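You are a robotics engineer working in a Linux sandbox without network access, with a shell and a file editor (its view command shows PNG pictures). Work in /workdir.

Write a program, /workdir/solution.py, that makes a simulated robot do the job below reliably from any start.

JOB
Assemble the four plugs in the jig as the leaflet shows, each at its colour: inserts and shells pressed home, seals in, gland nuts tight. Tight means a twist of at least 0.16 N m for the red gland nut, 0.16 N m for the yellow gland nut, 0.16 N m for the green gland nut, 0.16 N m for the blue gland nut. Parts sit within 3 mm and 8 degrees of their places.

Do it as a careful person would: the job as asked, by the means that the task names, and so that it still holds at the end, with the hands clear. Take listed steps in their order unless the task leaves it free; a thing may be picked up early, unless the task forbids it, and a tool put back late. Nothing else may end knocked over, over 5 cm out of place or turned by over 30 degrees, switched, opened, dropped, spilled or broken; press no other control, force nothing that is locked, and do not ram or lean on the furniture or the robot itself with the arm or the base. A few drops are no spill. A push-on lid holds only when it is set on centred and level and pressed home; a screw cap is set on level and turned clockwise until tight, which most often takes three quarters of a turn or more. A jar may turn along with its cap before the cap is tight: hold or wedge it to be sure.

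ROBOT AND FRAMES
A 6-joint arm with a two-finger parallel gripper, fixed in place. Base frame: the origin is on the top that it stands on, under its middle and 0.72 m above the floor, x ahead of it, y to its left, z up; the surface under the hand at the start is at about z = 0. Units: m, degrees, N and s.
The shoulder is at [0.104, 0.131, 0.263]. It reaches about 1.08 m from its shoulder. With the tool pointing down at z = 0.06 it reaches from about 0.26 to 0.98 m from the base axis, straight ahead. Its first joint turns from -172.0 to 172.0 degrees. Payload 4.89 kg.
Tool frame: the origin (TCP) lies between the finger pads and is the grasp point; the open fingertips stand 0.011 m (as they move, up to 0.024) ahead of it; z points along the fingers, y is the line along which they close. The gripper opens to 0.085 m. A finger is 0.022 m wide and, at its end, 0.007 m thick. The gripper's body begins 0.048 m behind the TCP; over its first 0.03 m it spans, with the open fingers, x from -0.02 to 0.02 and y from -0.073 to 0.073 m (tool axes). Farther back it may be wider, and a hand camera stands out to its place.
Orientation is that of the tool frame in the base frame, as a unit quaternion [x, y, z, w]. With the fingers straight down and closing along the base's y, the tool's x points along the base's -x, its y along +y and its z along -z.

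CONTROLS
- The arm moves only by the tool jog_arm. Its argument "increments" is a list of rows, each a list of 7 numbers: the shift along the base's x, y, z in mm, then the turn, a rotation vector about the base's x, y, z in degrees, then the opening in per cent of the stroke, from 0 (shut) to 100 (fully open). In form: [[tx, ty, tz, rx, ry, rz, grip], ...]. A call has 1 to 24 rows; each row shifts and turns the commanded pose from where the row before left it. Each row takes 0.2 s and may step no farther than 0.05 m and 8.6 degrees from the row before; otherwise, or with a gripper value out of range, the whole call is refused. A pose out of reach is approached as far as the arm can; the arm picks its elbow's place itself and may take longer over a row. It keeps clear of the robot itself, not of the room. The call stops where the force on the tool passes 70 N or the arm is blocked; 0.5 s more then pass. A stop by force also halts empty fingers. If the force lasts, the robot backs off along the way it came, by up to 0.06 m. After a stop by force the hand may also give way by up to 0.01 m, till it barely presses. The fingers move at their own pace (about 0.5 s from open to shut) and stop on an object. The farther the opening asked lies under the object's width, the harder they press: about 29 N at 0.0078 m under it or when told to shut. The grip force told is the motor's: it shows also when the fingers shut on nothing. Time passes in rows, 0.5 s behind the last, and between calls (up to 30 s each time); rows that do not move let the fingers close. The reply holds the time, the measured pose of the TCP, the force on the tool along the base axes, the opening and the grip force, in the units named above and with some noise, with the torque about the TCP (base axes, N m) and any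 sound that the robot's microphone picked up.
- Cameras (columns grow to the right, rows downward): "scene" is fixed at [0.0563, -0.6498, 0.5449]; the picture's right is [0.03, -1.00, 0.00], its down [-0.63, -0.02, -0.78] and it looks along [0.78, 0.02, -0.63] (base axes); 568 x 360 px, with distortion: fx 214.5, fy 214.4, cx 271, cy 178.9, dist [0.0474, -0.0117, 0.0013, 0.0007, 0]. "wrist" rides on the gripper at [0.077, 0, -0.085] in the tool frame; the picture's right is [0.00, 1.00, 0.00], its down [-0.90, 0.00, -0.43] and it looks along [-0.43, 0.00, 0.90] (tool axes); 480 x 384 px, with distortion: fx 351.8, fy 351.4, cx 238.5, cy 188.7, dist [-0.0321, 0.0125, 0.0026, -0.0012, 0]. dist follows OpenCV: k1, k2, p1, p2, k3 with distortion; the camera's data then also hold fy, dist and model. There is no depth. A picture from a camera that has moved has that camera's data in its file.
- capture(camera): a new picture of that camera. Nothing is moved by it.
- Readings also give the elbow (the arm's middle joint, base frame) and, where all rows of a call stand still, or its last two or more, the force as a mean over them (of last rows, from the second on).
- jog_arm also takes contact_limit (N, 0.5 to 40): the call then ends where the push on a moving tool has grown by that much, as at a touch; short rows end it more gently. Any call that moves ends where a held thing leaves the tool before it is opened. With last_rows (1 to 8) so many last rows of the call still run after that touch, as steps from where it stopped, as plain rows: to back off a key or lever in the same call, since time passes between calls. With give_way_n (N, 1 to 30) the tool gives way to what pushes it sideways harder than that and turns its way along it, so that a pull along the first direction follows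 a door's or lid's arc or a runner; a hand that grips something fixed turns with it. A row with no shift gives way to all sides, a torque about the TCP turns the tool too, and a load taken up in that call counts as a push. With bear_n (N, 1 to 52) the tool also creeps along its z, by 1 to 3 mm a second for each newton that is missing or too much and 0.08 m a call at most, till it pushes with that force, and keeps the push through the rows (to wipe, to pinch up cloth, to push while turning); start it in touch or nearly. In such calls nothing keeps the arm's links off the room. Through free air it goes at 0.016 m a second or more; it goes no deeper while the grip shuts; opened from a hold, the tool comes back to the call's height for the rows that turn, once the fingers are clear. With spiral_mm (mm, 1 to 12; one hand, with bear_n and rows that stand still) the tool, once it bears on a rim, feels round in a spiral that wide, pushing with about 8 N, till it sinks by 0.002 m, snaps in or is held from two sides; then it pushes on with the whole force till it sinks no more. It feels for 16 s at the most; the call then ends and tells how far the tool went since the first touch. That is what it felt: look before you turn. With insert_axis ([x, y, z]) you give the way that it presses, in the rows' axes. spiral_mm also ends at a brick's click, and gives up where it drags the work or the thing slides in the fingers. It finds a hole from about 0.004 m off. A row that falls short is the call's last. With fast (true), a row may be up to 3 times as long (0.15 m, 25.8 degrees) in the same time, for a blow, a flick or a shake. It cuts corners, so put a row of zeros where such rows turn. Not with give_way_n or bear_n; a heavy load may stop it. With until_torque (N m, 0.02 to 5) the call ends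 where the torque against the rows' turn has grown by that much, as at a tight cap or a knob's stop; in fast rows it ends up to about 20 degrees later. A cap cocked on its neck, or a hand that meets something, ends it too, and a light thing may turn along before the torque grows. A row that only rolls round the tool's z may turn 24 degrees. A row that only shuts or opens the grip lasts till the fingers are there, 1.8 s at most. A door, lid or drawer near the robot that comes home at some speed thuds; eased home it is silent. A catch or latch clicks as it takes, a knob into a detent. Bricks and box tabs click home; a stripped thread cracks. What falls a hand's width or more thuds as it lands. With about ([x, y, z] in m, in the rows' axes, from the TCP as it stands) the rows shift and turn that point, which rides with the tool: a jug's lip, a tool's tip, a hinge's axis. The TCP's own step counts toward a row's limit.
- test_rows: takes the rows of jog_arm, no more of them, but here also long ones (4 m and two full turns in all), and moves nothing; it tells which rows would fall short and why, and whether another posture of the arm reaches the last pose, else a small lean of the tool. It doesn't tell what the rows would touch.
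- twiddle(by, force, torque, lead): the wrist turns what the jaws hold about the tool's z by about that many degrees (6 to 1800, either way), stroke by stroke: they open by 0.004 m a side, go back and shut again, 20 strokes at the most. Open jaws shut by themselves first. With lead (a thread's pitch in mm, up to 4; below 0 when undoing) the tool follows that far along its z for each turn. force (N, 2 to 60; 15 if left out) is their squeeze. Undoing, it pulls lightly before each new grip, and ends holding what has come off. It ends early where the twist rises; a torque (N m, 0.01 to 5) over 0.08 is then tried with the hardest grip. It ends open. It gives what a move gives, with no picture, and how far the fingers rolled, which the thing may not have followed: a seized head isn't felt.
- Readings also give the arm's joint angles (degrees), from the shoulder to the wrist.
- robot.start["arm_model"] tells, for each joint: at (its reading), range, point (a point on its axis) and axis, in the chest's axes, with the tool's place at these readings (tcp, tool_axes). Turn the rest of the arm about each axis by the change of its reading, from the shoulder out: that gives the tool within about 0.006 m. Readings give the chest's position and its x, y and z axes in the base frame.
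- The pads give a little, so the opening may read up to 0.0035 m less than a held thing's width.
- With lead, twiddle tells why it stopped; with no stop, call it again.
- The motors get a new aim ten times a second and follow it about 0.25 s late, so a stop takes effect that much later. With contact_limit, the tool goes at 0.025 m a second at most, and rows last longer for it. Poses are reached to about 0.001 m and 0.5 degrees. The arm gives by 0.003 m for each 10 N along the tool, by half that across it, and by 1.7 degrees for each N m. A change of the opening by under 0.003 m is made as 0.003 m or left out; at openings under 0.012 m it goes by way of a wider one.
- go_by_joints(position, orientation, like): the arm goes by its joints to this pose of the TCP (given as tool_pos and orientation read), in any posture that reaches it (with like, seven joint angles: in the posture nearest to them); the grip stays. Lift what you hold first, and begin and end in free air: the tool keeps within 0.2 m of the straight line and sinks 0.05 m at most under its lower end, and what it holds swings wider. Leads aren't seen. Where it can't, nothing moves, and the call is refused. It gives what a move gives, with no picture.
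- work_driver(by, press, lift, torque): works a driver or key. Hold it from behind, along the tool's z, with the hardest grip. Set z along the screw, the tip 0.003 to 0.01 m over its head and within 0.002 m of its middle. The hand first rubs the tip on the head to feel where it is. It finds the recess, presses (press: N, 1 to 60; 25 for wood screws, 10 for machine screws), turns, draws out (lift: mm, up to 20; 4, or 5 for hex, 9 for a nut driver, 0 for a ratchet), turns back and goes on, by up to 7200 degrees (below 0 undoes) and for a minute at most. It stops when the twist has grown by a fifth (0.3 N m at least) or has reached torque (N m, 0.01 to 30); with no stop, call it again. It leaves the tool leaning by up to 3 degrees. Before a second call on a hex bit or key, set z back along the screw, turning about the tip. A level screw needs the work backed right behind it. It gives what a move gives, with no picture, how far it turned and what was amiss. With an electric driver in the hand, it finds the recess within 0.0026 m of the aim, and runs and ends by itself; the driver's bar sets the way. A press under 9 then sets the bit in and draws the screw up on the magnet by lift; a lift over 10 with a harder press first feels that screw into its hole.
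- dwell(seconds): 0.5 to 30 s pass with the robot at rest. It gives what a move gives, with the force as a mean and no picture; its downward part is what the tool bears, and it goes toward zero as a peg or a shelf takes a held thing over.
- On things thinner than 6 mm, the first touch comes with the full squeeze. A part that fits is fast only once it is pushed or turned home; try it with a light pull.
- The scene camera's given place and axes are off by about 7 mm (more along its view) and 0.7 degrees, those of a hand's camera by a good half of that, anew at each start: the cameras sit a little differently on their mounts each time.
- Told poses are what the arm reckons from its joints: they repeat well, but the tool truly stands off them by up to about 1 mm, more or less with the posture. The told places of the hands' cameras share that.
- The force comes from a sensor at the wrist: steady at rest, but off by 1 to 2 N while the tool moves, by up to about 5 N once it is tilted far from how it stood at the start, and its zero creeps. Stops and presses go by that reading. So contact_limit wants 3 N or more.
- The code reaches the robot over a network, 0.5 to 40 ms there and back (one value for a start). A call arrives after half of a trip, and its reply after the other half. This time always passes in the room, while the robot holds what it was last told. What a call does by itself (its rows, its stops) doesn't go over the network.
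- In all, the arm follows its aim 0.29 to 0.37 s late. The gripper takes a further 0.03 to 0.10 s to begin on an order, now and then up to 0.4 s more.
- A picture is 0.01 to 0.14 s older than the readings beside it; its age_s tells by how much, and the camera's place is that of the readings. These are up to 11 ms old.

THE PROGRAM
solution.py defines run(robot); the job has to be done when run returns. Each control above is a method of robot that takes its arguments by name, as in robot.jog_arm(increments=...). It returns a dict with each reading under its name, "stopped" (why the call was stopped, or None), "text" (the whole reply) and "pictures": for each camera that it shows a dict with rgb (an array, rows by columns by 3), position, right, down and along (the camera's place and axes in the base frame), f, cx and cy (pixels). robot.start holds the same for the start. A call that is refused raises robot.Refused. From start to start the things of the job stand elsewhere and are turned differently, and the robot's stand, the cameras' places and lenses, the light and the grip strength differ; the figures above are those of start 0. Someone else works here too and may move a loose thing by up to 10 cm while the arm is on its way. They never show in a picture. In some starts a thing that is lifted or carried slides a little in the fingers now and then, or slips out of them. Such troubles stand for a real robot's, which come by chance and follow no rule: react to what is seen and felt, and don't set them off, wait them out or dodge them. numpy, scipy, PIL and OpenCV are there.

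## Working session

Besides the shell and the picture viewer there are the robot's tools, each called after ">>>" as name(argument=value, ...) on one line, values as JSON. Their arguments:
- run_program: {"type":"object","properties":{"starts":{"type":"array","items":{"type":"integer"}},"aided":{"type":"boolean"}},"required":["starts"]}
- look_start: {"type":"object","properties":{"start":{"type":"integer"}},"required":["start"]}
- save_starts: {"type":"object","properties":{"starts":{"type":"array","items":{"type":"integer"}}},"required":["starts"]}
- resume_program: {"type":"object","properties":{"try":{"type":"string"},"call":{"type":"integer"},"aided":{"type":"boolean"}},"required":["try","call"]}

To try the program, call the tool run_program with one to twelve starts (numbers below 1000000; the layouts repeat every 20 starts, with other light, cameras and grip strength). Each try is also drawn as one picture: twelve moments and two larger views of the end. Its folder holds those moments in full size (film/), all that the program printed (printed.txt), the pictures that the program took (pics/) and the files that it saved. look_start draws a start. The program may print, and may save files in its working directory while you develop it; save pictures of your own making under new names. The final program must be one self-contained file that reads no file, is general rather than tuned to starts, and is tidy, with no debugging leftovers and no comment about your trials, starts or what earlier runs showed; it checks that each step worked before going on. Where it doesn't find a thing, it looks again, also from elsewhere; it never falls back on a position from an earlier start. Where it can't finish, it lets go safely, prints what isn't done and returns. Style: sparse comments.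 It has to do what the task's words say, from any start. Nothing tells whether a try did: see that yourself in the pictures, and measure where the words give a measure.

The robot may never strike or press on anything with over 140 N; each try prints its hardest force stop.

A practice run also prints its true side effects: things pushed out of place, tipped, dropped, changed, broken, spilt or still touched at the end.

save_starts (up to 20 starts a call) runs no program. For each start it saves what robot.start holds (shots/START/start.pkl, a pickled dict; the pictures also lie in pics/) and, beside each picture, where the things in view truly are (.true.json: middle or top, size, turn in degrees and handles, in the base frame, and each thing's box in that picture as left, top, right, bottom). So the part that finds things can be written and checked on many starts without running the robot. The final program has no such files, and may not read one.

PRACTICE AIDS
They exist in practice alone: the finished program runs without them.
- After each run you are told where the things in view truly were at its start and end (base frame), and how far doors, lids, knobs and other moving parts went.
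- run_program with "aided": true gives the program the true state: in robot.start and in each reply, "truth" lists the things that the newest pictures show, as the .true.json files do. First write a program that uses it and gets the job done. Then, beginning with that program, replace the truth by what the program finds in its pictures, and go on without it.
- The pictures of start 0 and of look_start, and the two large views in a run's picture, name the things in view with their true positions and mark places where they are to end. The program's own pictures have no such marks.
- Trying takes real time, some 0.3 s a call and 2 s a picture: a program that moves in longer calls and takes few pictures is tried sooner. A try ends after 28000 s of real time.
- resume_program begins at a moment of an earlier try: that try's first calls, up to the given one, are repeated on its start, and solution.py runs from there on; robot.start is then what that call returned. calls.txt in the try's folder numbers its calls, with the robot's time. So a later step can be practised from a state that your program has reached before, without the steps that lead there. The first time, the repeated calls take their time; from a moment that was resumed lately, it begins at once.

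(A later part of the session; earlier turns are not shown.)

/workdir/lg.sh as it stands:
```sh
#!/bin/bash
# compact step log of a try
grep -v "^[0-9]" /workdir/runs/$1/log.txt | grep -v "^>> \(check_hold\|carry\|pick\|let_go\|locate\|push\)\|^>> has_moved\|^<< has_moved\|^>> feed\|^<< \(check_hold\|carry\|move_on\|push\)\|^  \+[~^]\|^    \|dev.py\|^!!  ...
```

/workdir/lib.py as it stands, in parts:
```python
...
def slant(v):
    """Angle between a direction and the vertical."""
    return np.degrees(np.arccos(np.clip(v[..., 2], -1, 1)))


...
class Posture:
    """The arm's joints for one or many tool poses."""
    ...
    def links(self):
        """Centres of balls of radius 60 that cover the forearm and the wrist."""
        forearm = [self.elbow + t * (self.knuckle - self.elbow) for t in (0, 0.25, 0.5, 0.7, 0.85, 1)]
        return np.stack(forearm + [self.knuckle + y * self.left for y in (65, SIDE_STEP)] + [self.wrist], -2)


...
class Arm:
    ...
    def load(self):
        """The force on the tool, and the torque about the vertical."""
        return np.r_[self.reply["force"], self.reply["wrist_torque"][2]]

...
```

>>> run_program(starts=[1,2,3,4,5,6,7,8,9,11], aided=true)

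```text
start 1: the program ran to its end; ended at 1507 s after 1422 calls; force stops 18, the hardest at 102 N; side effects: none; picture: runs/018_start1/film.png
truly, at the start (base frame, m): cord seal middle [0.258, -0.25, 0.009], turned 133.0 degrees; red pin insert middle [0.867, -0.281, 0.019], turned -94.0 degrees; red plug shell middle [0.272, -0.111, 0.022], turned -31.0 degrees; red gland nut middle [0.807, -0.452, 0.011], turned 77.0 degrees; yellow pin insert middle [0.855, -0.131, 0.022], turned -135.0 degrees; yellow plug shell middle [0.144, -0.308, 0.022], turned -95.0 degrees; yellow gland nut middle [0.649, -0.307, 0.011], turned 153.0 degrees; green pin insert middle [0.708, -0.302, 0.026], turned -175.0 degrees; green plug shell middle [0.213, -0.196, 0.022], turned -165.0 degrees; green gland nut middle [0.772, -0.355, 0.011], turned -82.0 degrees; blue pin insert middle [0.656, -0.17, 0.022], turned -14.0 degrees; blue plug shell middle [0.264, -0.394, 0.022], turned -177.0 degrees; blue gland nut middle [0.836, -0.351, 0.011], turned 107.0 degrees
truly, at the end (base frame, m): cord seal middle [0.443, -0.21, 0.075], turned 139.0 degrees; red pin insert middle [0.591, -0.21, 0.029], turned 179.0 degrees; red plug shell middle [0.591, -0.21, 0.052], turned -77.0 degrees; red gland nut middle [0.591, -0.21, 0.077], turned -71.0 degrees; yellow pin insert middle [0.517, -0.21, 0.029], turned 179.0 degrees; yellow plug shell middle [0.517, -0.21, 0.053], turned -83.0 degrees; yellow gland nut middle [0.676, -0.251, 0.011], turned -162.0 degrees; green plug shell middle [0.443, -0.21, 0.052], turned -31.0 degrees; green gland nut middle [0.443, -0.21, 0.077], turned -31.0 degrees; blue pin insert middle [0.369, -0.21, 0.029], turned 0.0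 degrees; blue plug shell middle [0.369, -0.21, 0.053], turned -163.0 degrees; blue gland nut middle [0.838, -0.348, 0.011], turned 114.0 degrees; plug leaflet middle [0.608, -0.513, 0.133], turned -171.0 degrees; slotted block middle [0.776, -0.229, 0.012], turned -165.0 degrees
truly, parts that move: brown mailer left lid wing turns from 90 (shut) to 0 (open) degrees: 0 at the start, 0 to 0 on the way, 0 at the end
yellow plug: not done: seal, gland nut
blue plug: not done: seal, gland nut
real 2068 cpu 275 calls 1422

start 2: the program ran to its end; ended at 1288 s after 1083 calls; force stops 0; side effects: none; picture: runs/018_start2/film.png
truly, at the start (base frame, m): cord seal middle [0.372, -0.556, 0.009], turned 122.0 degrees; cord seal middle [0.457, -0.844, 0.009], turned -110.0 degrees; red pin insert middle [0.281, -0.192, 0.027], turned -94.0 degrees; red plug shell middle [0.1, -0.726, 0.022], turned 53.0 degrees; red gland nut middle [0.383, -0.236, 0.011], turned -99.0 degrees; yellow pin insert middle [0.215, -0.187, 0.027], turned -94.0 degrees; yellow plug shell middle [0.281, -0.895, 0.022], turned -96.0 degrees; yellow gland nut middle [0.348, -0.352, 0.011], turned 37.0 degrees; green pin insert middle [0.276, -0.258, 0.027], turned -94.0 degrees; green plug shell middle [0.106, -0.653, 0.022], turned 88.0 degrees; green gland nut middle [0.46, -0.296, 0.011], turned -179.0 degrees; blue pin insert middle [0.243, -0.334, 0.018], turned 175.0 degrees; blue plug shell middle [0.273, -0.718, 0.022], turned -50.0 degrees; blue gland nut middle [0.435, -0.208, 0.011], turned -174.0 degrees; slotted block middle [0.246, -0.222, 0.012], turned -94.0 degrees; black lead middle [0.279, -0.024, 0.003]
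truly, at the end (base frame, m): cord seal middle [0.21, -0.557, 0.076], turned 18.0 degrees; cord seal middle [0.21, -0.631, 0.075], turned 140.0 degrees; green pin insert middle [0.21, -0.557, 0.029], turned -90.0 degrees; green plug shell middle [0.21, -0.557, 0.053], turned 103.0 degrees; green gland nut middle [0.21, -0.557, 0.077], turned 139.0 degrees; blue plug shell middle [0.21, -0.631, 0.052], turned -129.0 degrees; blue gland nut middle [0.21, -0.631, 0.077], turned -28.0 degrees; plug leaflet middle [0.514, -0.55, 0.133], turned -88.0 degrees; slotted block middle [0.246, -0.222, 0.012], turned -94.0 degrees
truly, parts that move: brown mailer left lid wing turns from 90 (shut) to 0 (open) degrees: 0 at the start, 0 to 0 on the way, 0 at the end
real 1968 cpu 149 calls 1083

start 3: the program ran to its end; ended at 1246 s after 1071 calls; force stops 0; side effects: none; picture: runs/018_start3/film.png
truly, at the start (base frame, m): cord seal middle [0.324, -0.77, 0.009], turned -156.0 degrees; cord seal middle [0.373, -0.79, 0.009], turned 169.0 degrees; cord seal middle [0.366, -0.829, 0.009], turned 92.0 degrees; cord seal middle [0.322, -0.944, 0.009], turned -98.0 degrees; red pin insert middle [0.292, -0.263, 0.027], turned -91.0 degrees; red plug shell middle [0.269, -0.775, 0.022], turned -168.0 degrees; red gland nut middle [0.415, -0.3, 0.011], turned 146.0 degrees; yellow pin insert middle [0.265, -0.179, 0.022], turned -106.0 degrees; yellow plug shell middle [0.248, -0.861, 0.022], turned 142.0 degrees; yellow gland nut middle [0.363, -0.417, 0.011], turned -117.0 degrees; green pin insert middle [0.282, -0.362, 0.026], turned -179.0 degrees; green plug shell middle [0.139, -0.755, 0.022], turned 42.0 degrees; green gland nut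 middle [0.352, -0.295, 0.011], turned -2.0 degrees; blue pin insert middle [0.225, -0.328, 0.027], turned -91.0 degrees; blue plug shell middle [0.351, -0.671, 0.022], turned 21.0 degrees; blue gland nut middle [0.464, -0.232, 0.011], turned 116.0 degrees
truly, at the end (base frame, m): cord seal middle [0.26, -0.681, 0.075], turned -177.0 degrees; cord seal middle [0.26, -0.533, 0.075], turned 139.0 degrees; cord seal middle [0.26, -0.607, 0.076], turned -135.0 degrees; yellow pin insert middle [0.26, -0.533, 0.029], turned -89.0 degrees; yellow plug shell middle [0.26, -0.533, 0.052], turned 128.0 degrees; yellow gland nut middle [0.26, -0.533, 0.077], turned -176.0 degrees; green plug shell middle [0.26, -0.607, 0.053], turned 73.0 degrees; green gland nut middle [0.26, -0.607, 0.077], turned -87.0 degrees; blue pin insert middle [0.26, -0.681, 0.029], turned -90.0 degrees; blue plug shell middle [0.26, -0.681, 0.052], turned 7.0 degrees; blue gland nut middle [0.26, -0.681, 0.077], turned 87.0 degrees; plug leaflet middle [0.554, -0.537, 0.133], turned -91.0 degrees
real 1831 cpu 131 calls 1071

start 4: the program ran to its end; ended at 1493 s after 1280 calls; force stops 0; side effects: none; picture: runs/018_start4/film.png
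truly, at the start (base frame, m): cord seal middle [0.41, -0.36, 0.009], turned -46.0 degrees; cord seal middle [0.153, -0.275, 0.009], turned 39.0 degrees; cord seal middle [0.28, -0.351, 0.009], turned -109.0 degrees; cord seal middle [0.177, -0.402, 0.009], turned -94.0 degrees; red pin insert middle [0.694, -0.296, 0.027], turned 160.0 degrees; red plug shell middle [0.222, -0.063, 0.022], turned -178.0 degrees; red gland nut middle [0.639, -0.395, 0.011], turned 170.0 degrees; yellow pin insert middle [0.787, -0.301, 0.022], turned -85.0 degrees; yellow plug shell middle [0.101, -0.292, 0.022], turned 170.0 degrees; yellow gland nut middle [0.585, -0.372, 0.011], turned -65.0 degrees; green pin insert middle [0.632, -0.273, 0.027], turned 160.0 degrees; green plug shell middle [0.339, -0.186, 0.022], turned 117.0 degrees; green gland nut middle [0.735, -0.425, 0.011], turned -53.0 degrees; blue pin insert middle [0.655, -0.211, 0.027], turned 160.0 degrees; blue plug shell middle [0.227, -0.343, 0.022], turned 16.0 degrees; blue gland nut middle [0.803, -0.41, 0.011], turned -55.0 degrees
truly, at the end (base frame, m): cord seal middle [0.541, -0.26, 0.075], turned -109.0 degrees; cord seal middle [0.467, -0.26, 0.076], turned -111.0 degrees; red plug shell middle [0.541, -0.26, 0.052], turned 85.0 degrees; red gland nut middle [0.541, -0.26, 0.077], turned 52.0 degrees; yellow pin insert middle [0.467, -0.26, 0.029], turned -1.0 degrees; yellow plug shell middle [0.467, -0.26, 0.053], turned -40.0 degrees; yellow gland nut middle [0.467, -0.26, 0.077], turned -124.0 degrees; green plug shell middle [0.393, -0.26, 0.053], turned 117.0 degrees; green gland nut middle [0.393, -0.26, 0.077], turned -128.0 degrees; blue plug shell middle [0.319, -0.26, 0.053], turned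 76.0 degrees; blue gland nut middle [0.319, -0.26, 0.077], turned 91.0 degrees; slotted block middle [0.674, -0.253, 0.012], turned 160.0 degrees; plug leaflet middle [0.389, -0.56, 0.133], turned -176.0 degrees; white lead middle [0.926, -0.234, 0.003]; black lead middle [0.926, -0.329, 0.003]
truly, parts that move: brown mailer left inner wall turns from 90 (shut) to 0 (open) degrees: 0 at the start, 0 to 0 on the way, 0 at the end; brown mailer left lid wing turns from 90 (shut) to 0 (open) degrees: 0 at the start, 0 to 0 on the way, 0 at the end; brown mailer left wall top turns from 90 (shut) to 0 (open) degrees: 0 at the start, 0 to 0 on the way, 0 at the end
real 2044 cpu 133 calls 1280

start 5: the program ran to its end; ended at 1144 s after 948 calls; force stops 0; side effects: none; picture: runs/018_start5/film.png
truly, at the start (base frame, m): cord seal middle [0.849, -0.36, 0.009], turned 6.0 degrees; cord seal middle [0.835, -0.294, 0.009], turned 147.0 degrees; cord seal middle [0.943, -0.376, 0.009], turned 177.0 degrees; cord seal middle [1.047, -0.331, 0.009], turned 118.0 degrees; red pin insert middle [0.42, 0.019, 0.022], turned 74.0 degrees; red plug shell middle [0.766, -0.576, 0.022], turned 38.0 degrees; red gland nut middle [0.538, -0.009, 0.011], turned -52.0 degrees; yellow pin insert middle [0.286, -0.116, 0.022], turned 140.0 degrees; yellow plug shell middle [0.829, -0.52, 0.022], turned 133.0 degrees; yellow gland nut middle [0.583, -0.113, 0.011], turned -20.0 degrees; green pin insert middle [0.498, -0.153, 0.027], turned -24.0 degrees; green plug shell middle [0.774, -0.451, 0.022], turned -46.0 degrees; green gland nut middle [0.533, -0.088, 0.011], turned -35.0 degrees; blue pin insert middle [0.487, -0.25, 0.027], turned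 -125.0 degrees; blue plug shell middle [0.884, -0.421, 0.022], turned 165.0 degrees; blue gland nut middle [0.532, 0.081, 0.011], turned 116.0 degrees
truly, at the end (base frame, m): cord seal middle [0.684, -0.316, 0.076], turned 143.0 degrees; cord seal middle [0.736, -0.368, 0.076], turned 114.0 degrees; red plug shell middle [0.579, -0.211, 0.052], turned 53.0 degrees; red gland nut middle [0.579, -0.211, 0.076], turned -82.0 degrees; yellow pin insert middle [0.631, -0.264, 0.029], turned -46.0 degrees; yellow plug shell middle [0.631, -0.264, 0.053], turned 134.0 degrees; yellow gland nut middle [0.631, -0.264, 0.077], turned -79.0 degrees; green plug shell middle [0.684, -0.316, 0.053], turned -45.0 degrees; green gland nut middle [0.684, -0.316, 0.077], turned -105.0 degrees; blue plug shell middle [0.736, -0.368, 0.053], turned 136.0 degrees; blue gland nut middle [0.736, -0.368, 0.077], turned 137.0 degrees; plug leaflet middle [0.832, -0.08, 0.133], turned -45.0 degrees; slotted block middle [0.454, -0.169, 0.012], turned -24.0 degrees
real 1725 cpu 111 calls 948

start 6: the program ran to its end; ended at 1018 s after 885 calls; force stops 0; side effects: none; picture: runs/018_start6/film.png
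truly, at the start (base frame, m): cord seal middle [0.412, -0.745, 0.009], turned -70.0 degrees; cord seal middle [0.42, -0.695, 0.009], turned -71.0 degrees; cord seal middle [0.375, -0.858, 0.009], turned 97.0 degrees; cord seal middle [0.366, -0.812, 0.009], turned 167.0 degrees; red pin insert middle [0.25, -0.278, 0.027], turned -95.0 degrees; red plug shell middle [0.221, -0.89, 0.022], turned 126.0 degrees; red gland nut middle [0.491, -0.401, 0.011], turned -100.0 degrees; yellow pin insert middle [0.373, -0.222, 0.022], turned -142.0 degrees; yellow plug shell middle [0.374, -0.943, 0.022], turned 87.0 degrees; yellow gland nut middle [0.32, -0.367, 0.011], turned -29.0 degrees; green pin insert middle [0.263, -0.377, 0.026], turned -172.0 degrees; green plug shell middle [0.117, -0.658, 0.022], turned 149.0 degrees; green gland nut middle [0.42, -0.372, 0.011], turned -101.0 degrees; blue pin insert middle [0.179, -0.338, 0.027], turned -95.0 degrees; blue plug shell middle [0.306, -0.763, 0.022], turned 145.0 degrees; blue gland nut middle [0.599, -0.241, 0.011], turned -128.0 degrees
truly, at the end (base frame, m): cord seal middle [0.261, -0.681, 0.076], turned 123.0 degrees; cord seal middle [0.26, -0.607, 0.075], turned 120.0 degrees; green pin insert middle [0.26, -0.607, 0.029], turned -90.0 degrees; green plug shell middle [0.26, -0.607, 0.052], turned 179.0 degrees; green gland nut middle [0.26, -0.607, 0.077], turned -111.0 degrees; blue plug shell middle [0.26, -0.681, 0.053], turned 160.0 degrees; blue gland nut middle [0.26, -0.681, 0.077], turned -154.0 degrees; plug leaflet middle [0.565, -0.675, 0.133], turned -85.0 degrees
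real 1497 cpu 98 calls 885

start 7: the program ran to its end; ended at 1355 s after 1176 calls; force stops 0; side effects: none; picture: runs/018_start7/film.png
truly, at the start (base frame, m): cord seal middle [0.802, -0.313, 0.009], turned -160.0 degrees; cord seal middle [0.826, -0.455, 0.009], turned 132.0 degrees; red pin insert middle [0.455, 0.008, 0.022], turned -86.0 degrees; red plug shell middle [0.63, -0.562, 0.022], turned -12.0 degrees; red gland nut middle [0.542, 0.034, 0.011], turned 109.0 degrees; yellow pin insert middle [0.306, -0.111, 0.022], turned -47.0 degrees; yellow plug shell middle [0.889, -0.515, 0.022], turned -101.0 degrees; yellow gland nut middle [0.58, -0.064, 0.011], turned -176.0 degrees; green pin insert middle [0.495, -0.154, 0.027], turned -45.0 degrees; green plug shell middle [0.749, -0.543, 0.022], turned 22.0 degrees; green gland nut middle [0.586, 0.087, 0.011], turned -41.0 degrees; blue pin insert middle [0.448, -0.201, 0.027], turned -45.0 degrees; blue plug shell middle [0.859, -0.395, 0.022], turned -30.0 degrees; blue gland nut middle [0.641, 0.073, 0.011], turned 121.0 degrees; slotted block middle [0.448, -0.154, 0.012], turned -45.0 degrees
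truly, at the end (base frame, m): cord seal middle [0.684, -0.316, 0.075], turned 154.0 degrees; cord seal middle [0.736, -0.368, 0.076], turned 121.0 degrees; red plug shell middle [0.579, -0.211, 0.053], turned 46.0 degrees; red gland nut middle [0.579, -0.211, 0.077], turned 87.0 degrees; yellow pin insert middle [0.631, -0.264, 0.029], turned -45.0 degrees; yellow plug shell middle [0.631, -0.264, 0.053], turned -101.0 degrees; yellow gland nut middle [0.631, -0.264, 0.077], turned 85.0 degrees; green plug shell middle [0.684, -0.316, 0.052], turned 23.0 degrees; green gland nut middle [0.684, -0.316, 0.077], turned 175.0 degrees; blue plug shell middle [0.736, -0.368, 0.053], turned 0.0 degrees; blue gland nut middle [0.736, -0.368, 0.077], turned 33.0 degrees; plug leaflet middle [0.855, -0.095, 0.133], turned -45.0 degrees; slotted block middle [0.448, -0.154, 0.012], turned -45.0 degrees
truly, parts that move: brown mailer left inner wall turns from 90 (shut) to 0 (open) degrees: 0 at the start, 0 to 0 on the way, 0 at the end
real 2038 cpu 157 calls 1176

start 8: the program ran to its end; ended at 2347 s after 2056 calls; force stops 0; side effects: none; picture: runs/018_start8/film.png
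truly, at the start (base frame, m): cord seal middle [0.416, -0.618, 0.009], turned 123.0 degrees; cord seal middle [0.332, -0.773, 0.009], turned -38.0 degrees; cord seal middle [0.485, -0.828, 0.009], turned -137.0 degrees; cord seal middle [0.48, -0.886, 0.009], turned -145.0 degrees; red pin insert middle [0.141, -0.248, 0.019], turned 41.0 degrees; red plug shell middle [0.103, -0.712, 0.022], turned -140.0 degrees; red gland nut middle [0.441, -0.274, 0.011], turned -86.0 degrees; yellow pin insert middle [0.133, -0.353, 0.027], turned -59.0 degrees; yellow plug shell middle [0.322, -0.845, 0.022], turned -95.0 degrees; yellow gland nut middle [0.411, -0.401, 0.011], turned -82.0 degrees; green pin insert middle [0.343, -0.381, 0.022], turned 36.0 degrees; green plug shell middle [0.227, -0.8, 0.022], turned -28.0 degrees; green gland nut middle [0.407, -0.339, 0.011], turned -110.0 degrees; blue pin insert middle [0.167, -0.41, 0.027], turned -59.0 degrees; blue plug shell middle [0.378, -0.684, 0.022], turned -11.0 degrees; blue gland nut middle [0.447, -0.178, 0.011], turned 154.0 degrees
truly, at the end (base frame, m): cord seal middle [0.26, -0.606, 0.075], turned -38.0 degrees; cord seal middle [0.261, -0.681, 0.075], turned -166.0 degrees; cord seal middle [0.48, -0.886, 0.009], turned -145.0 degrees; red pin insert middle [0.098, -0.532, 0.019], turned 57.0 degrees; red plug shell middle [0.103, -0.712, 0.022], turned -140.0 degrees; yellow pin insert middle [0.26, -0.533, 0.029], turned -90.0 degrees; yellow plug shell middle [0.26, -0.532, 0.052], turned -109.0 degrees; yellow gland nut middle [0.26, -0.532, 0.076], turned -127.0 degrees; green plug shell middle [0.26, -0.607, 0.052], turned 2.0 degrees; green gland nut middle [0.26, -0.607, 0.077], turned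 145.0 degrees; blue plug shell middle [0.26, -0.681, 0.052], turned 173.0 degrees; blue gland nut middle [0.26, -0.681, 0.077], turned -2.0 degrees; plug leaflet middle [0.559, -0.562, 0.133], turned -90.0 degrees; slotted block middle [0.179, -0.364, 0.012], turned -59.0 degrees
red plug: not done: insert, shell, seal, gland nut
real 3246 cpu 403 calls 2056

start 9: the program ran to its end; ended at 1794 s after 1437 calls; force stops 0; side effects: none; picture: runs/018_start9/film.png
truly, at the start (base frame, m): red pin insert middle [0.256, -0.254, 0.027], turned -82.0 degrees; red plug shell middle [0.154, -0.899, 0.022], turned -63.0 degrees; red gland nut middle [0.368, -0.237, 0.011], turned -4.0 degrees; yellow pin insert middle [0.191, -0.263, 0.027], turned -82.0 degrees; yellow plug shell middle [0.256, -0.772, 0.022], turned -122.0 degrees; yellow gland nut middle [0.327, -0.411, 0.011], turned -79.0 degrees; green pin insert middle [0.354, -0.31, 0.019], turned -37.0 degrees; green plug shell middle [0.289, -0.879, 0.022], turned 105.0 degrees; green gland nut middle [0.356, -0.348, 0.011], turned -99.0 degrees; blue pin insert middle [0.249, -0.4, 0.019], turned 171.0 degrees; blue plug shell middle [0.351, -0.779, 0.022], turned 131.0 degrees; blue gland nut middle [0.429, -0.234, 0.011], turned -9.0 degrees; grey lead middle [0.425, -0.074, 0.003]; black lead middle [0.329, -0.074, 0.003]; grey lead connector middle [0.451, 0.033, 0.007], turned 0.0 degrees; grey lead plug middle [0.399, 0.035, 0.008], turned 0.0 degrees
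truly, at the end (base frame, m): cord seal middle [0.26, -0.534, 0.075], turned -11.0 degrees; cord seal middle [0.26, -0.607, 0.076], turned -60.0 degrees; cord seal middle [0.26, -0.681, 0.076], turned -90.0 degrees; yellow pin insert middle [0.26, -0.533, 0.029], turned -90.0 degrees; yellow plug shell middle [0.26, -0.533, 0.052], turned 12.0 degrees; yellow gland nut middle [0.26, -0.533, 0.077], turned -45.0 degrees; green plug shell middle [0.26, -0.607, 0.053], turned 45.0 degrees; green gland nut middle [0.26, -0.607, 0.077], turned -99.0 degrees; blue plug shell middle [0.26, -0.681, 0.053], turned 99.0 degrees; blue gland nut middle [0.26, -0.681, 0.077], turned -35.0 degrees; plug leaflet middle [0.539, -0.55, 0.133], turned -91.0 degrees
truly, parts that move: brown mailer left inner wall turns from 90 (shut) to 0 (open) degrees: 0 at the start, 0 to 0 on the way, 0 at the end; brown mailer left wall top turns from 90 (shut) to 0 (open) degrees: 0 at the start, 0 to 0 on the way, 0 at the end; brown mailer left back ear turns from 90 (shut) to 0 (open) degrees: 0 at the start, 0 to 0 on the way, 0 at the end
real 2640 cpu 248 calls 1437

start 11: the program ran to its end; ended at 1305 s after 1114 calls; force stops 0; side effects: none; picture: runs/018_start11/film.png
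truly, at the start (base frame, m): cord seal middle [0.423, -0.305, 0.009], turned 7.0 degrees; cord seal middle [0.206, -0.379, 0.009], turned -86.0 degrees; red pin insert middle [0.785, -0.311, 0.018], turned -172.0 degrees; red plug shell middle [0.162, -0.146, 0.022], turned -84.0 degrees; red gland nut middle [0.841, -0.42, 0.011], turned -33.0 degrees; yellow pin insert middle [0.88, -0.143, 0.022], turned -101.0 degrees; yellow plug shell middle [0.166, -0.281, 0.022], turned -82.0 degrees; yellow gland nut middle [0.719, -0.292, 0.011], turned -146.0 degrees; green pin insert middle [0.626, -0.297, 0.022], turned -152.0 degrees; green plug shell middle [0.368, -0.11, 0.022], turned -48.0 degrees; green gland nut middle [0.677, -0.352, 0.011], turned 97.0 degrees; blue pin insert middle [0.678, -0.136, 0.027], turned -170.0 degrees; blue plug shell middle [0.274, -0.23, 0.022], turned -89.0 degrees; blue gland nut middle [0.868, -0.288, 0.011], turned -60.0 degrees; plug leaflet middle [0.481, -0.515, 0.133], turned 175.0 degrees; slotted block middle [0.717, -0.162, 0.012], turned -170.0 degrees
truly, at the end (base frame, m): cord seal middle [0.516, -0.21, 0.075], turned 77.0 degrees; cord seal middle [0.443, -0.21, 0.076], turned -3.0 degrees; cord seal middle [0.369, -0.21, 0.075], turned -33.0 degrees; red plug shell middle [0.591, -0.21, 0.052], turned -143.0 degrees; red gland nut middle [0.591, -0.21, 0.077], turned -26.0 degrees; yellow pin insert middle [0.517, -0.21, 0.029], turned 180.0 degrees; yellow plug shell middle [0.517, -0.21, 0.052], turned 45.0 degrees; yellow gland nut middle [0.517, -0.21, 0.077], turned -160.0 degrees; green pin insert middle [0.443, -0.21, 0.029], turned 180.0 degrees; green plug shell middle [0.443, -0.21, 0.053],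 turned -75.0 degrees; green gland nut middle [0.443, -0.21, 0.077], turned -23.0 degrees; blue plug shell middle [0.369, -0.21, 0.052], turned -150.0 degrees; blue gland nut middle [0.369, -0.21, 0.077], turned 126.0 degrees; plug leaflet middle [0.481, -0.515, 0.133], turned 175.0 degrees; slotted block middle [0.717, -0.162, 0.012], turned -170.0 degrees
truly, parts that move: brown mailer left back ear turns from 90 (shut) to 0 (open) degrees: 0 at the start, 0 to 0 on the way, 0 at the end
real 1920 cpu 135 calls 1114
```

```bash
cd /workdir; ./lg.sh 018_start1 130 | awk '/install seal/{f=1} f' | head -120
```

```text
>> install seal red call 1037
>> move_on seal red call 1037
== located seal <258.1 -249.8 9.1 tilt 0.2 x@0> err [0.1 0.2 0.1] true tilt 0
>> reach seal . call 1044
<< reach <257.1 -253.3 34.6 tilt 170.2 x@-105>
== hover seal 0.88 err [0.1 0.2 0.1] true tilt 0
== in hand [ 0.8  0.  26. ] lean -9.9 [0.55..] err [ 0.4 -0.4 -0.4] true tilt 2
== in hand [ 0.6  0.  25.7] lean -10.0 [0.59..] err [ 0.6  0.  -0.1] true tilt 3
>> set_down <581.0 -50.8 8.6 tilt 0.0 x@0> call 1056
>> move_on seal red call 1060
== located seal <579.8 -49.9 9.5 tilt 0.8 x@0> err [-0.2  0.1  0.5] true tilt 0
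>> reach seal . call 1067
<< reach <579.6 -49.6 35.3 tilt 179.2 x@135>
== hover seal 0.86 err [-0.2  0.1  0.5] true tilt 0
== in hand [ 0.4  0.  26.5] lean 0.1 [0.52..] err [-0.2  0.3  0.2] true tilt 2
== in hand [ 0.4  0.  26.4] lean 0.1 [0.55..] err [ 0.3 -0.5 -0.1] true tilt 2
>> fit <590.9 -210.9 75.9 tilt 0.0 x@-0> call 1079
<< feed True
>> press seal 12 call 1093
<< press 0.24
>> install seal yellow call 1103
>> move_on seal yellow call 1103
!! locate the arm was stopped on its way: stopped in row 12: the force on the tool passed its limit at 70 N (the readings are from
== located seal <279.8 -569.6 10.8 tilt 4.8 x@0> err [-295.2 -313.6    3.8] true tilt 90
!! install the arm was stopped on its way: stopped in row 12: the force on the tool passed its limit at 70 N (the readings are fro
>> recover . call 1105
PRINT Trouble: the arm was stopped on its way: stopped in row 12: the force on the tool passed its limit at 70 N (the readings are
>> install seal yellow call 1107
>> move_on seal yellow call 1107
!! locate the arm was stopped on its way: stopped in row 3: the force on the tool passed its limit at 70 N (the readings are from 
== located seal <191.7 -506.2 9.5 tilt 3.0 x@0> err [-383.3 -250.2    2.5] true tilt 90
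!! install the arm was stopped on its way: stopped in row 3: the force on the tool passed its limit at 70 N (the readings are from
>> recover . call 1109
PRINT Trouble: the arm was stopped on its way: stopped in row 3: the force on the tool passed its limit at 70 N (the readings are 
>> install seal green call 1111
>> move_on seal green call 1111
== located seal <192.7 -507.3 8.9 tilt 0.5 x@0> err [-0.3 -0.3 -0.1] true tilt 0
>> reach seal . call 1118
<< reach <192.9 -507.4 34.7 tilt 179.5 x@-30>
== hover seal 0.78 err [-0.3 -0.3 -0.1] true tilt 0
== in hand [ 0.   0.  26.4] lean 0.1 [0.47..] err [-0.5  0.2  0.1] true tilt 0
== in hand [-0.1 -0.  26.3] lean 0.1 [0.65..] err [-0.2 -0.4 -0.1] true tilt 0
>> fit <442.9 -209.8 75.9 tilt 0.0 x@90> call 1130
<< feed True
>> press seal 12 call 1141
<< press 0.34
>> install seal blue call 1150
>> move_on seal blue call 1150
!! locate the arm was stopped on its way: stopped in row 9: the force on the tool passed its limit at 70 N (the readings are from 
== located seal <279.8 -569.6 10.8 tilt 4.8 x@0> err [-163.2 -360.6  -85.2] true tilt 0
!! install the arm was stopped on its way: stopped in row 9: the force on the tool passed its limit at 70 N (the readings are from
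>> recover . call 1152
PRINT Trouble: the arm was stopped on its way: stopped in row 9: the force on the tool passed its limit at 70 N (the readings are 
>> install seal blue call 1154
>> move_on seal blue call 1154
!! locate the arm was stopped on its way: stopped in row 3: the force on the tool passed its limit at 70 N (the readings are from 
== located seal <279.8 -569.6 10.8 tilt 4.8 x@0> err [-163.2 -360.6  -85.2] true tilt 0
!! install the arm was stopped on its way: stopped in row 3: the force on the tool passed its limit at 70 N (the readings are from
>> recover . call 1156
PRINT Trouble: the arm was stopped on its way: stopped in row 3: the force on the tool passed its limit at 70 N (the readings are 
>> install seal yellow call 1158
>> move_on seal yellow call 1158
!! locate the arm was stopped on its way: stopped in row 2: the force on the tool passed its limit at 70 N (the readings are from 
== located seal <279.8 -569.6 10.8 tilt 4.8 x@0> err [-163.2 -360.6  -85.2] true tilt 0
!! install the arm was stopped on its way: stopped in row 2: the force on the tool passed its limit at 70 N (the readings are from
>> recover . call 1160
PRINT Trouble: the arm was stopped on its way: stopped in row 2: the force on the tool passed its limit at 70 N (the readings are 
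>> install seal yellow call 1162
>> move_on seal yellow call 1162
!! locate the arm was stopped on its way: stopped in row 2: the force on the tool passed its limit at 70 N (the readings are from 
== located seal <279.8 -569.6 10.8 tilt 4.8 x@0> err [-163.2 -360.6  -85.2] true tilt 0
!! install the arm was stopped on its way: stopped in row 2: the force on the tool passed its limit at 70 N (the readings are from
>> recover . call 1164
PRINT Trouble: the arm was stopped on its way: stopped in row 2: the force on the tool passed its limit at 70 N (the readings are 
>> install seal blue call 1166
>> move_on seal blue call 1166
!! locate the arm was stopped on its way: stopped in row 2: the force on the tool passed its limit at 70 N (the readings are from 
== located seal <279.8 -569.6 10.8 tilt 4.8 x@0> err [-163.2 -360.6  -85.2] true tilt 0
!! install the arm was stopped on its way: stopped in row 2: the force on the tool passed its limit at 70 N (the readings are from
>> recover . call 1168
PRINT Trouble: the arm was stopped on its way: stopped in row 2: the force on the tool passed its limit at 70 N (the readings are 
>> install seal blue call 1170
>> move_on seal blue call 1170
!! locate the arm was stopped on its way: stopped in row 2: the force on the tool passed its limit at 70 N (the readings are from 
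== located seal <279.8 -569.6 10.8 tilt 4.8 x@0> err [-163.2 -360.6  -85.2] true tilt 0
!! install the arm was stopped on its way: stopped in row 2: the force on the tool passed its limit at 70 N (the readings are from
>> recover . call 1172
PRINT Trouble: the arm was stopped on its way: stopped in row 2: the force on the tool passed its limit at 70 N (the readings are 
>> install seal yellow call 1174
>> move_on seal yellow call 1174
!! locate the arm was stopped on its way: stopped in row 2: the force on the tool passed its limit at 70 N (the readings are from 
== located seal <279.8 -569.6 10.8 tilt 4.8 x@0> err [-163.2 -360.6  -85.2] true tilt 0
!! install the arm was stopped on its way: stopped in row 2: the force on the tool passed its limit at 70 N (the readings are from
>> recover . call 1176
PRINT Trouble: the arm was stopped on its way: stopped in row 2: the force on the tool passed its limit at 70 N (the readings are 
>> install seal yellow call 1178
>> move_on seal yellow call 1178
!! locate the arm was stopped on its way: stopped in row 2: the force on the tool passed its limit at 70 N (the readings are from 
== located seal <279.8 -569.6 10.8 tilt 4.8 x@0> err [-163.2 -360.6  -85.2] true tilt 0
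!! install the arm was stopped on its way: stopped in row 2: the force on the tool passed its limit at 70 N (the readings are from
>> recover . call 1180
PRINT Trouble: the arm was stopped on its way: stopped in row 2: the force on the tool passed its limit at 70 N (the readings are 
>> install seal blue call 1182
>> move_on seal blue call 1182
!! locate the arm was stopped on its way: stopped in row 3: the force on the tool passed its limit at 70 N (the readings are from 
== located seal <279.8 -569.6 10.8 tilt 4.8 x@0> err [-163.2 -360.6  -85.2] true tilt 0
!! install the arm was stopped on its way: stopped in row 3: the force on the tool passed its limit at 70 N (the readings are from
>> recover . call 1184
PRINT Trouble: the arm was stopped on its way: stopped in row 3: the force on the tool passed its limit at 70 N (the readings are 
>> install seal blue call 1186
>> move_on seal blue call 1186
!! locate the arm was stopped on its way: stopped in row 3: the force on the tool passed its limit at 70 N (the readings are from 
== located seal <279.8 -569.6 10.8 tilt 4.8 x@0> err [-163.2 -360.6  -85.2] true tilt 0
!! install the arm was stopped on its way: stopped in row 3: the force on the tool passed its limit at 70 N (the readings are from
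>> recover . call 1188
PRINT Trouble: the arm was stopped on its way: stopped in row 3: the force on the tool passed its limit at 70 N (the readings are 
>> install seal yellow call 1190
>> move_on seal yellow call 1190
!! locate the arm was stopped on its way: stopped in row 3: the force on the tool passed its limit at 92 N (the readings are from 
== located seal <279.8 -569.6 10.8 tilt 4.8 x@0> err [-163.2 -360.6  -85.2] true tilt 0
```

```bash
cd /workdir; for s in 1 2 3 4 5 6 7 8 9 11; do echo "--- $s"; grep "^PRINT" runs/018_start$s/log.txt | grep -v assembled | uniq -c | cut -c1-120; done
```

```text
--- 1
      1 PRINT Trouble: the arm was stopped on its way: stopped in row 10: the held thing left the tool; the commanded po
      1 PRINT Trouble: the yellow shell has moved.
      1 PRINT Trouble: the yellow shell is not where it was.
      1 PRINT Trouble: the arm was stopped on its way: stopped in row 9: the force on the tool passed its limit at 87 N 
      1 PRINT Trouble: the arm was stopped on its way: stopped in row 9: the force on the tool passed its limit at 90 N 
      1 PRINT Trouble: the arm was stopped on its way: stopped in row 12: the force on the tool passed its limit at 70 N
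      1 PRINT Trouble: the arm was stopped on its way: stopped in row 3: the force on the tool passed its limit at 70 N 
      1 PRINT Trouble: the arm was stopped on its way: stopped in row 9: the force on the tool passed its limit at 70 N 
      1 PRINT Trouble: the arm was stopped on its way: stopped in row 3: the force on the tool passed its limit at 70 N 
      6 PRINT Trouble: the arm was stopped on its way: stopped in row 2: the force on the tool passed its limit at 70 N 
      2 PRINT Trouble: the arm was stopped on its way: stopped in row 3: the force on the tool passed its limit at 70 N 
      1 PRINT Trouble: the arm was stopped on its way: stopped in row 3: the force on the tool passed its limit at 92 N 
      1 PRINT Trouble: the arm was stopped on its way: stopped in row 3: the force on the tool passed its limit at 79 N 
      1 PRINT Trouble: the arm was stopped on its way: stopped in row 3: the force on the tool passed its limit at 102 N
      1 PRINT Trouble: the arm was stopped on its way: stopped in row 3: the force on the tool passed its limit at 95 N 
      1 PRINT yellow plug: not done: seal, gland nut
      1 PRINT blue plug: not done: seal, gland nut
--- 2
      1 PRINT Trouble: the red shell is not where it was.
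      1 PRINT Trouble: the arm was stopped on its way: stopped in row 10: the held thing left the tool; the commanded po
--- 3
      2 PRINT Trouble: cannot tell how the seal sits in the fingers.
      1 PRINT Trouble: the seal has moved.
      1 PRINT Trouble: the seal is not where it was.
      1 PRINT Trouble: cannot tell how the seal sits in the fingers.
--- 4
      1 PRINT Trouble: the fingers did not close on the red gland nut.
      1 PRINT Trouble: the red gland nut is not where it was.
--- 5
--- 6
--- 7
      1 PRINT Trouble: cannot tell how the yellow shell sits in the fingers.
--- 8
      8 PRINT Trouble: could not turn the red insert upright.
      1 PRINT Trouble: the green shell is not where it was.
      1 PRINT red plug: not done: insert, shell, seal, gland nut
--- 9
      1 PRINT Trouble: the arm was stopped on its way: stopped in row 12: the held thing left the tool; the commanded po
      1 PRINT Trouble: the blue shell has moved.
      1 PRINT Trouble: the blue shell is not where it was.
--- 11
```

```bash
cd /workdir; grep -n "force on the tool passed" runs/018_start1/log.txt | grep -v "PRINT\|!!" | cut -c1-330 | head -7; ./lg.sh 018_start1 130 | grep -n -B12 -A6 "87 N" | head -50; cat runs/018_start1/calls.txt | sed -n 1p
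```

```text
889:817 t=851 jog 11  [ 473.8 -496.   133.8] F [-1.6, 5.1, 2.4] T [-0.21, 0.01, -0.16] gap 84.8 0.1 j6 -56.5 stops so far: 1, the hardest at 87 N / stopped in row 9: the force on the tool passed its limit at 87 N (the readings are from after the stop); the commanded pose is now the measured one
974:916 t=959 jog 11  [ 471.5 -496.1  133.7] F [-1.4, 4.4, 2.1] T [-0.1, -0.11, -0.13] gap 84.8 0.1 j6 -55.1 stops so far: 2, the hardest at 90 N / stopped in row 9: the force on the tool passed its limit at 90 N (the readings are from after the stop); the commanded pose is now the measured one
1272:1105 t=1153 jog 14  [ 383.5 -492.8  120.5] F [-1.6, 4.6, 2.6] T [-0.06, -0.03, 0.08] gap 84.5 0.0 j6 45.8 stops so far: 3, the hardest at 90 N / stopped in row 12: the force on the tool passed its limit at 70 N (the readings are from after the stop); the commanded pose is now the measured one
1284:1109 t=1157 jog 6  [ 346.4 -498.1  126.3] F [-2.1, 5.3, 4.1] T [-0.02, -0.17, 0.15] gap 84.8 0.1 j6 38.7 stops so far: 4, the hardest at 90 N / stopped in row 3: the force on the tool passed its limit at 70 N (the readings are from after the stop); the commanded pose is now the measured one
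1355:1152 t=1197 jog 10  [ 361.  -465.1  112.2] F [-0.9, 4.0, 2.6] T [-0.14, -0.18, 0.11] gap 86.1 0.1 j6 50.5 stops so far: 5, the hardest at 90 N / stopped in row 9: the force on the tool passed its limit at 70 N (the readings are from after the stop); the commanded pose is now the measured one
1367:1156 t=1200 jog 4  [ 351.  -480.2  123.2] F [-1.8, 1.8, 3.1] T [-0.1, -0.13, 0.0] gap 85.6 0.0 j6 52.9 stops so far: 6, the hardest at 90 N / stopped in row 3: the force on the tool passed its limit at 70 N (the readings are from after the stop); the commanded pose is now the measured one
1379:1160 t=1203 jog 4  [ 346.4 -487.2  125.4] F [-1.0, 3.3, 3.3] T [-0.12, -0.07, 0.03] gap 85.3 0.1 j6 52.9 stops so far: 7, the hardest at 90 N / stopped in row 2: the force on the tool passed its limit at 70 N (the readings are from after the stop); the commanded pose is now the measured one
105-!! install the yellow shell has moved
106->> recover . call 714
107-PRINT Trouble: the yellow shell has moved.
108->> install shell yellow call 716
109->> move_on yellow shell yellow call 716
110-!! locate the yellow shell is not where it was
111-== located yellow shell None 
112-!! install the yellow shell is not where it was
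113->> recover . call 722
114-PRINT Trouble: the yellow shell is not where it was.
115->> install shell green call 724
116->> take call 724
117:!! take the arm was stopped on its way: stopped in row 9: the force on the tool passed its limit at 87 N (the readings are from af
118-== stock green shell None
119-== stock blue shell None
120-== stock seal None
121-== stock seal None
122-== stock seal None
123:!! install the arm was stopped on its way: stopped in row 9: the force on the tool passed its limit at 87 N (the readings are from
124->> recover . call 817
125:PRINT Trouble: the arm was stopped on its way: stopped in row 9: the force on the tool passed its limit at 87 N (the readings are 
126->> install shell green call 819
127->> take call 819
128-!! take the arm was stopped on its way: stopped in row 9: the force on the tool passed its limit at 90 N (the readings are from af
129-== stock seal None
130-!! install the arm was stopped on its way: stopped in row 9: the force on the tool passed its limit at 90 N (the readings are from
131->> recover . call 916
1 0.0 s capture
```

View /workdir/runs/018_start1/film.png

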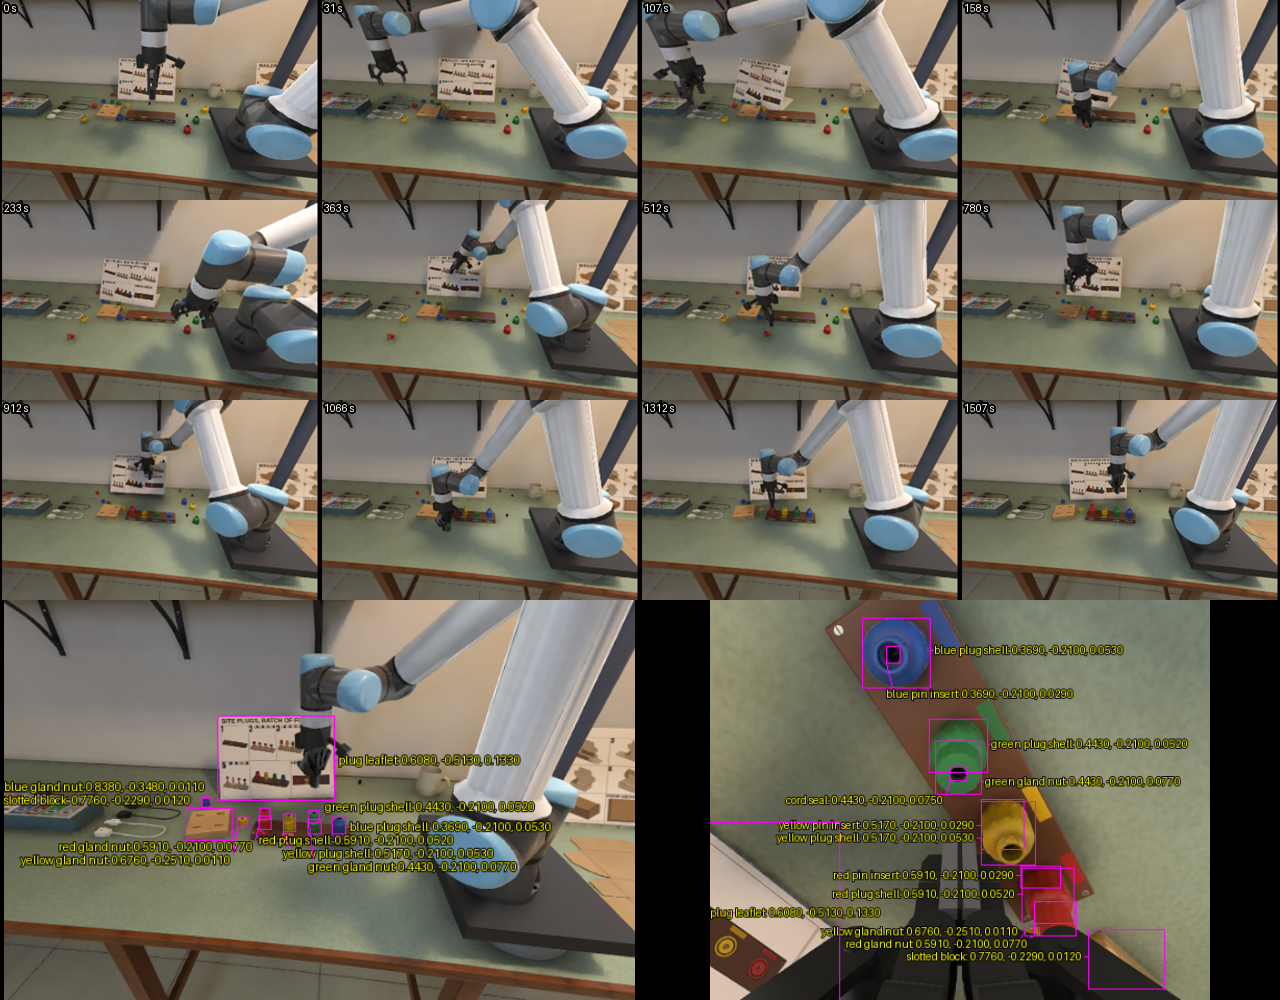

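```bash
cd /workdir; ls runs/018_start1 runs/018_start1/film | head -60 | tr '\n' ' '; sed -n 880,890p runs/018_start1/log.txt | cut -c1-200; sed -n 1268,1274p runs/018_start1/log.txt | cut -c1-200; sed -n 817p runs/018_start1/calls.txt | cut -c1-300
```

```text
runs/018_start1: calls.txt film film.png hold_0160.jpg hold_0165.jpg hold_0184.jpg hold_0462.jpg hold_0466.jpg hold_0485.jpg hold_0490.jpg hold_0509.jpg hold_0513.jpg hold_0542.jpg hold_0546.jpg hold_0578.jpg hold_0583.jpg hold_0617.jpg hold_0622.jpg hold_0659.jpg hold_0663.jpg hold_0682.jpg hold_0686.jpg hold_0933.jpg hold_0937.jpg hold_0966.jpg hold_0970.jpg hold_0997.jpg hold_1001.jpg hold_1020.jpg hold_1024.jpg hold_1052.jpg hold_1056.jpg hold_1075.jpg hold_1079.jpg hold_1126.jpg hold_1130.jpg hold_1222.jpg hold_1226.jpg hold_1245.jpg hold_1250.jpg hold_1354.jpg hold_1358.jpg log.txt pics printed.txt shots.pkl solution.py  runs/018_start1/film: 00_0s.png 01_31s.png 02_107s.png 03_158s.png 04_233s.png 05_363s.png 06_512s.png 07_780s.png 08_912s.png 09_1066s.png 804 capture take
806 t=838 jog 16  [ 530.3 -499.1  141.3] F [0.2, 21.9, 32.8] T [-1.96, -0.77, 0.64] gap 84.8 0.1 j6 95.7 
807 t=839 go_ 0  [ 530.2 -498.6  141.1] F [0.8, 21.4, 31.5] T [-1.88, -0.74, 0.64] gap 84.8 0.1 j6 95.7 
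808 capture take
810 t=843 jog 3  [ 506.8 -511.6  144.7] F [19.2, 22.5, 34.0] T [-1.73, -0.49, 1.32] gap 84.0 0.0 j6 88.2 
811 t=844 go_ 0  [ 506.6 -511.9  144.7] F [19.3, 23.5, 36.1] T [-1.84, -0.51, 1.32] gap 84.0 0.0 j6 88.1 
812 capture take
814 t=848 jog 14  [ 477.5 -482.1  120.3] F [0.0, 0.1, -0.1] T [-0.03, -0.03, -0.02] gap 85.3 0.0 j6 -1.4 
815 capture take
817 t=851 jog 11  [ 473.8 -496.   133.8] F [-1.6, 5.1, 2.4] T [-0.21, 0.01, -0.16] gap 84.8 0.1 j6 -56.5 stops so far: 1, the hardest at 87 N / stopped in row 9: the force on the tool passed its limit
!! take the arm was stopped on its way: stopped in row 9: the force on the tool passed its limit at 87 N (the readings are from after the stop); the commanded pose is now the measured one
<< press 0.24
>> install seal yellow call 1103
>> move_on seal yellow call 1103
>> locate seal call 1103
1105 t=1153 jog 14  [ 383.5 -492.8  120.5] F [-1.6, 4.6, 2.6] T [-0.06, -0.03, 0.08] gap 84.5 0.0 j6 45.8 stops so far: 3, the hardest at 90 N / stopped in row 12: the force on the tool passed its lim
!! locate the arm was stopped on its way: stopped in row 12: the force on the tool passed its limit at 70 N (the readings are from after the stop); the commanded pose is now the measured one
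== located seal <279.8 -569.6 10.8 tilt 4.8 x@0> err [-295.2 -313.6    3.8] true tilt 90
817 850.6 s jog_arm
```

```bash
cd /workdir; cat > tmp/a1.py <<'EOF'
import sys; sys.path.insert(0,'/workdir')
from lib import *
from dev import load
S=load('runs/018_start1/shots.pkl')
by={s['n']:s for s in S}
ims=[]
for n in (804,808,812,815):
    s=by[n]; R=Rotation.from_quat(s['orientation']).as_matrix(); p=np.array(s['tool_pos'])*1000
    P=Posture(R,p); print(n,p.round(),'tilt',slant(-R[:,2]).round(),'z',R[:,2].round(2),'links',P.links().round()[3:].tolist())
    ims.append(s['pictures']['wrist']['rgb'][:,:,::-1])
cv2.imwrite('tmp/m.png',np.vstack([np.hstack(ims[:2]),np.hstack(ims[2:])]))
# tool places with a resting force
import re
for l in open('runs/018_start1/log.txt'):
    m=re.match(r'(\d+) t=\d+ go_ 0\s+(\[.*?\]) F (\[.*?\])',l)
    if m and np.linalg.norm(eval(m[3]))>6: print(m[1],m[2],m[3])
EOF
python3 tmp/a1.py; grep -c "go_ 0" runs/018_start*/log.txt | tr '\n' ' '; python3 - <<'EOF'
import re,glob,numpy as np
for f in sorted(glob.glob('/workdir/runs/01[78]_*/log.txt')):
    tag=''
    for l in open(f):
        if l.startswith('>>'): tag=l.split()[1]
        m=re.match(r'(\d+) t=\d+ (go_|jog) \d+\s+(\[.*?\]) F (\[.*?\])',l)
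        if m and tag in('take','locate','reach','carry','check_hold','') and np.linalg.norm(eval(m[4]))>5 and 'start1/' not in f: print(f[14:26],tag,m[1],m[3],m[4])
EOF
```

```text
804 [ 482. -486.  121.] tilt 22.0 z [ 0.3 -0.3 -0.9] links [[228.0, -335.0, 405.0], [243.0, -366.0, 357.0], [258.0, -396.0, 309.0], [316.0, -367.0, 309.0], [377.0, -337.0, 309.0], [419.0, -420.0, 345.0]]
808 [ 530. -499.  141.] tilt 13.0 z [-0.1 -0.2 -1. ] links [[344.0, -380.0, 441.0], [372.0, -418.0, 406.0], [401.0, -456.0, 371.0], [453.0, -417.0, 371.0], [507.0, -376.0, 371.0], [567.0, -456.0, 377.0]]
812 [ 507. -512.  145.] tilt 5.0 z [ 0.  -0.1 -1. ] links [[293.0, -393.0, 450.0], [317.0, -434.0, 414.0], [341.0, -474.0, 379.0], [397.0, -441.0, 379.0], [455.0, -406.0, 379.0], [506.0, -492.0, 386.0]]
815 [ 478. -482.  120.] tilt 22.0 z [ 0.2 -0.3 -0.9] links [[239.0, -327.0, 404.0], [255.0, -357.0, 356.0], [272.0, -386.0, 308.0], [329.0, -355.0, 308.0], [388.0, -322.0, 308.0], [433.0, -404.0, 345.0]]
800 [ 517.6 -510.5  148.7] [7.6, 26.7, 43.4]
807 [ 530.2 -498.6  141.1] [0.8, 21.4, 31.5]
811 [ 506.6 -511.9  144.7] [19.3, 23.5, 36.1]
881 [ 541.1 -518.7  151.5] [9.7, 26.4, 47.0]
885 [ 491.9 -508.3  141.9] [-15.0, 29.6, 43.9]
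910 [ 507.3 -510.4  147.9] [21.5, 36.5, 42.1]
runs/018_start1/log.txt:49 runs/018_start11/log.txt:36 runs/018_start2/log.txt:33 runs/018_start3/log.txt:39 runs/018_start4/log.txt:42 runs/018_start5/log.txt:30 runs/018_start6/log.txt:25 runs/018_start7/log.txt:36 runs/018_start8/log.txt:65 runs/018_start9/log.txt:44 
```

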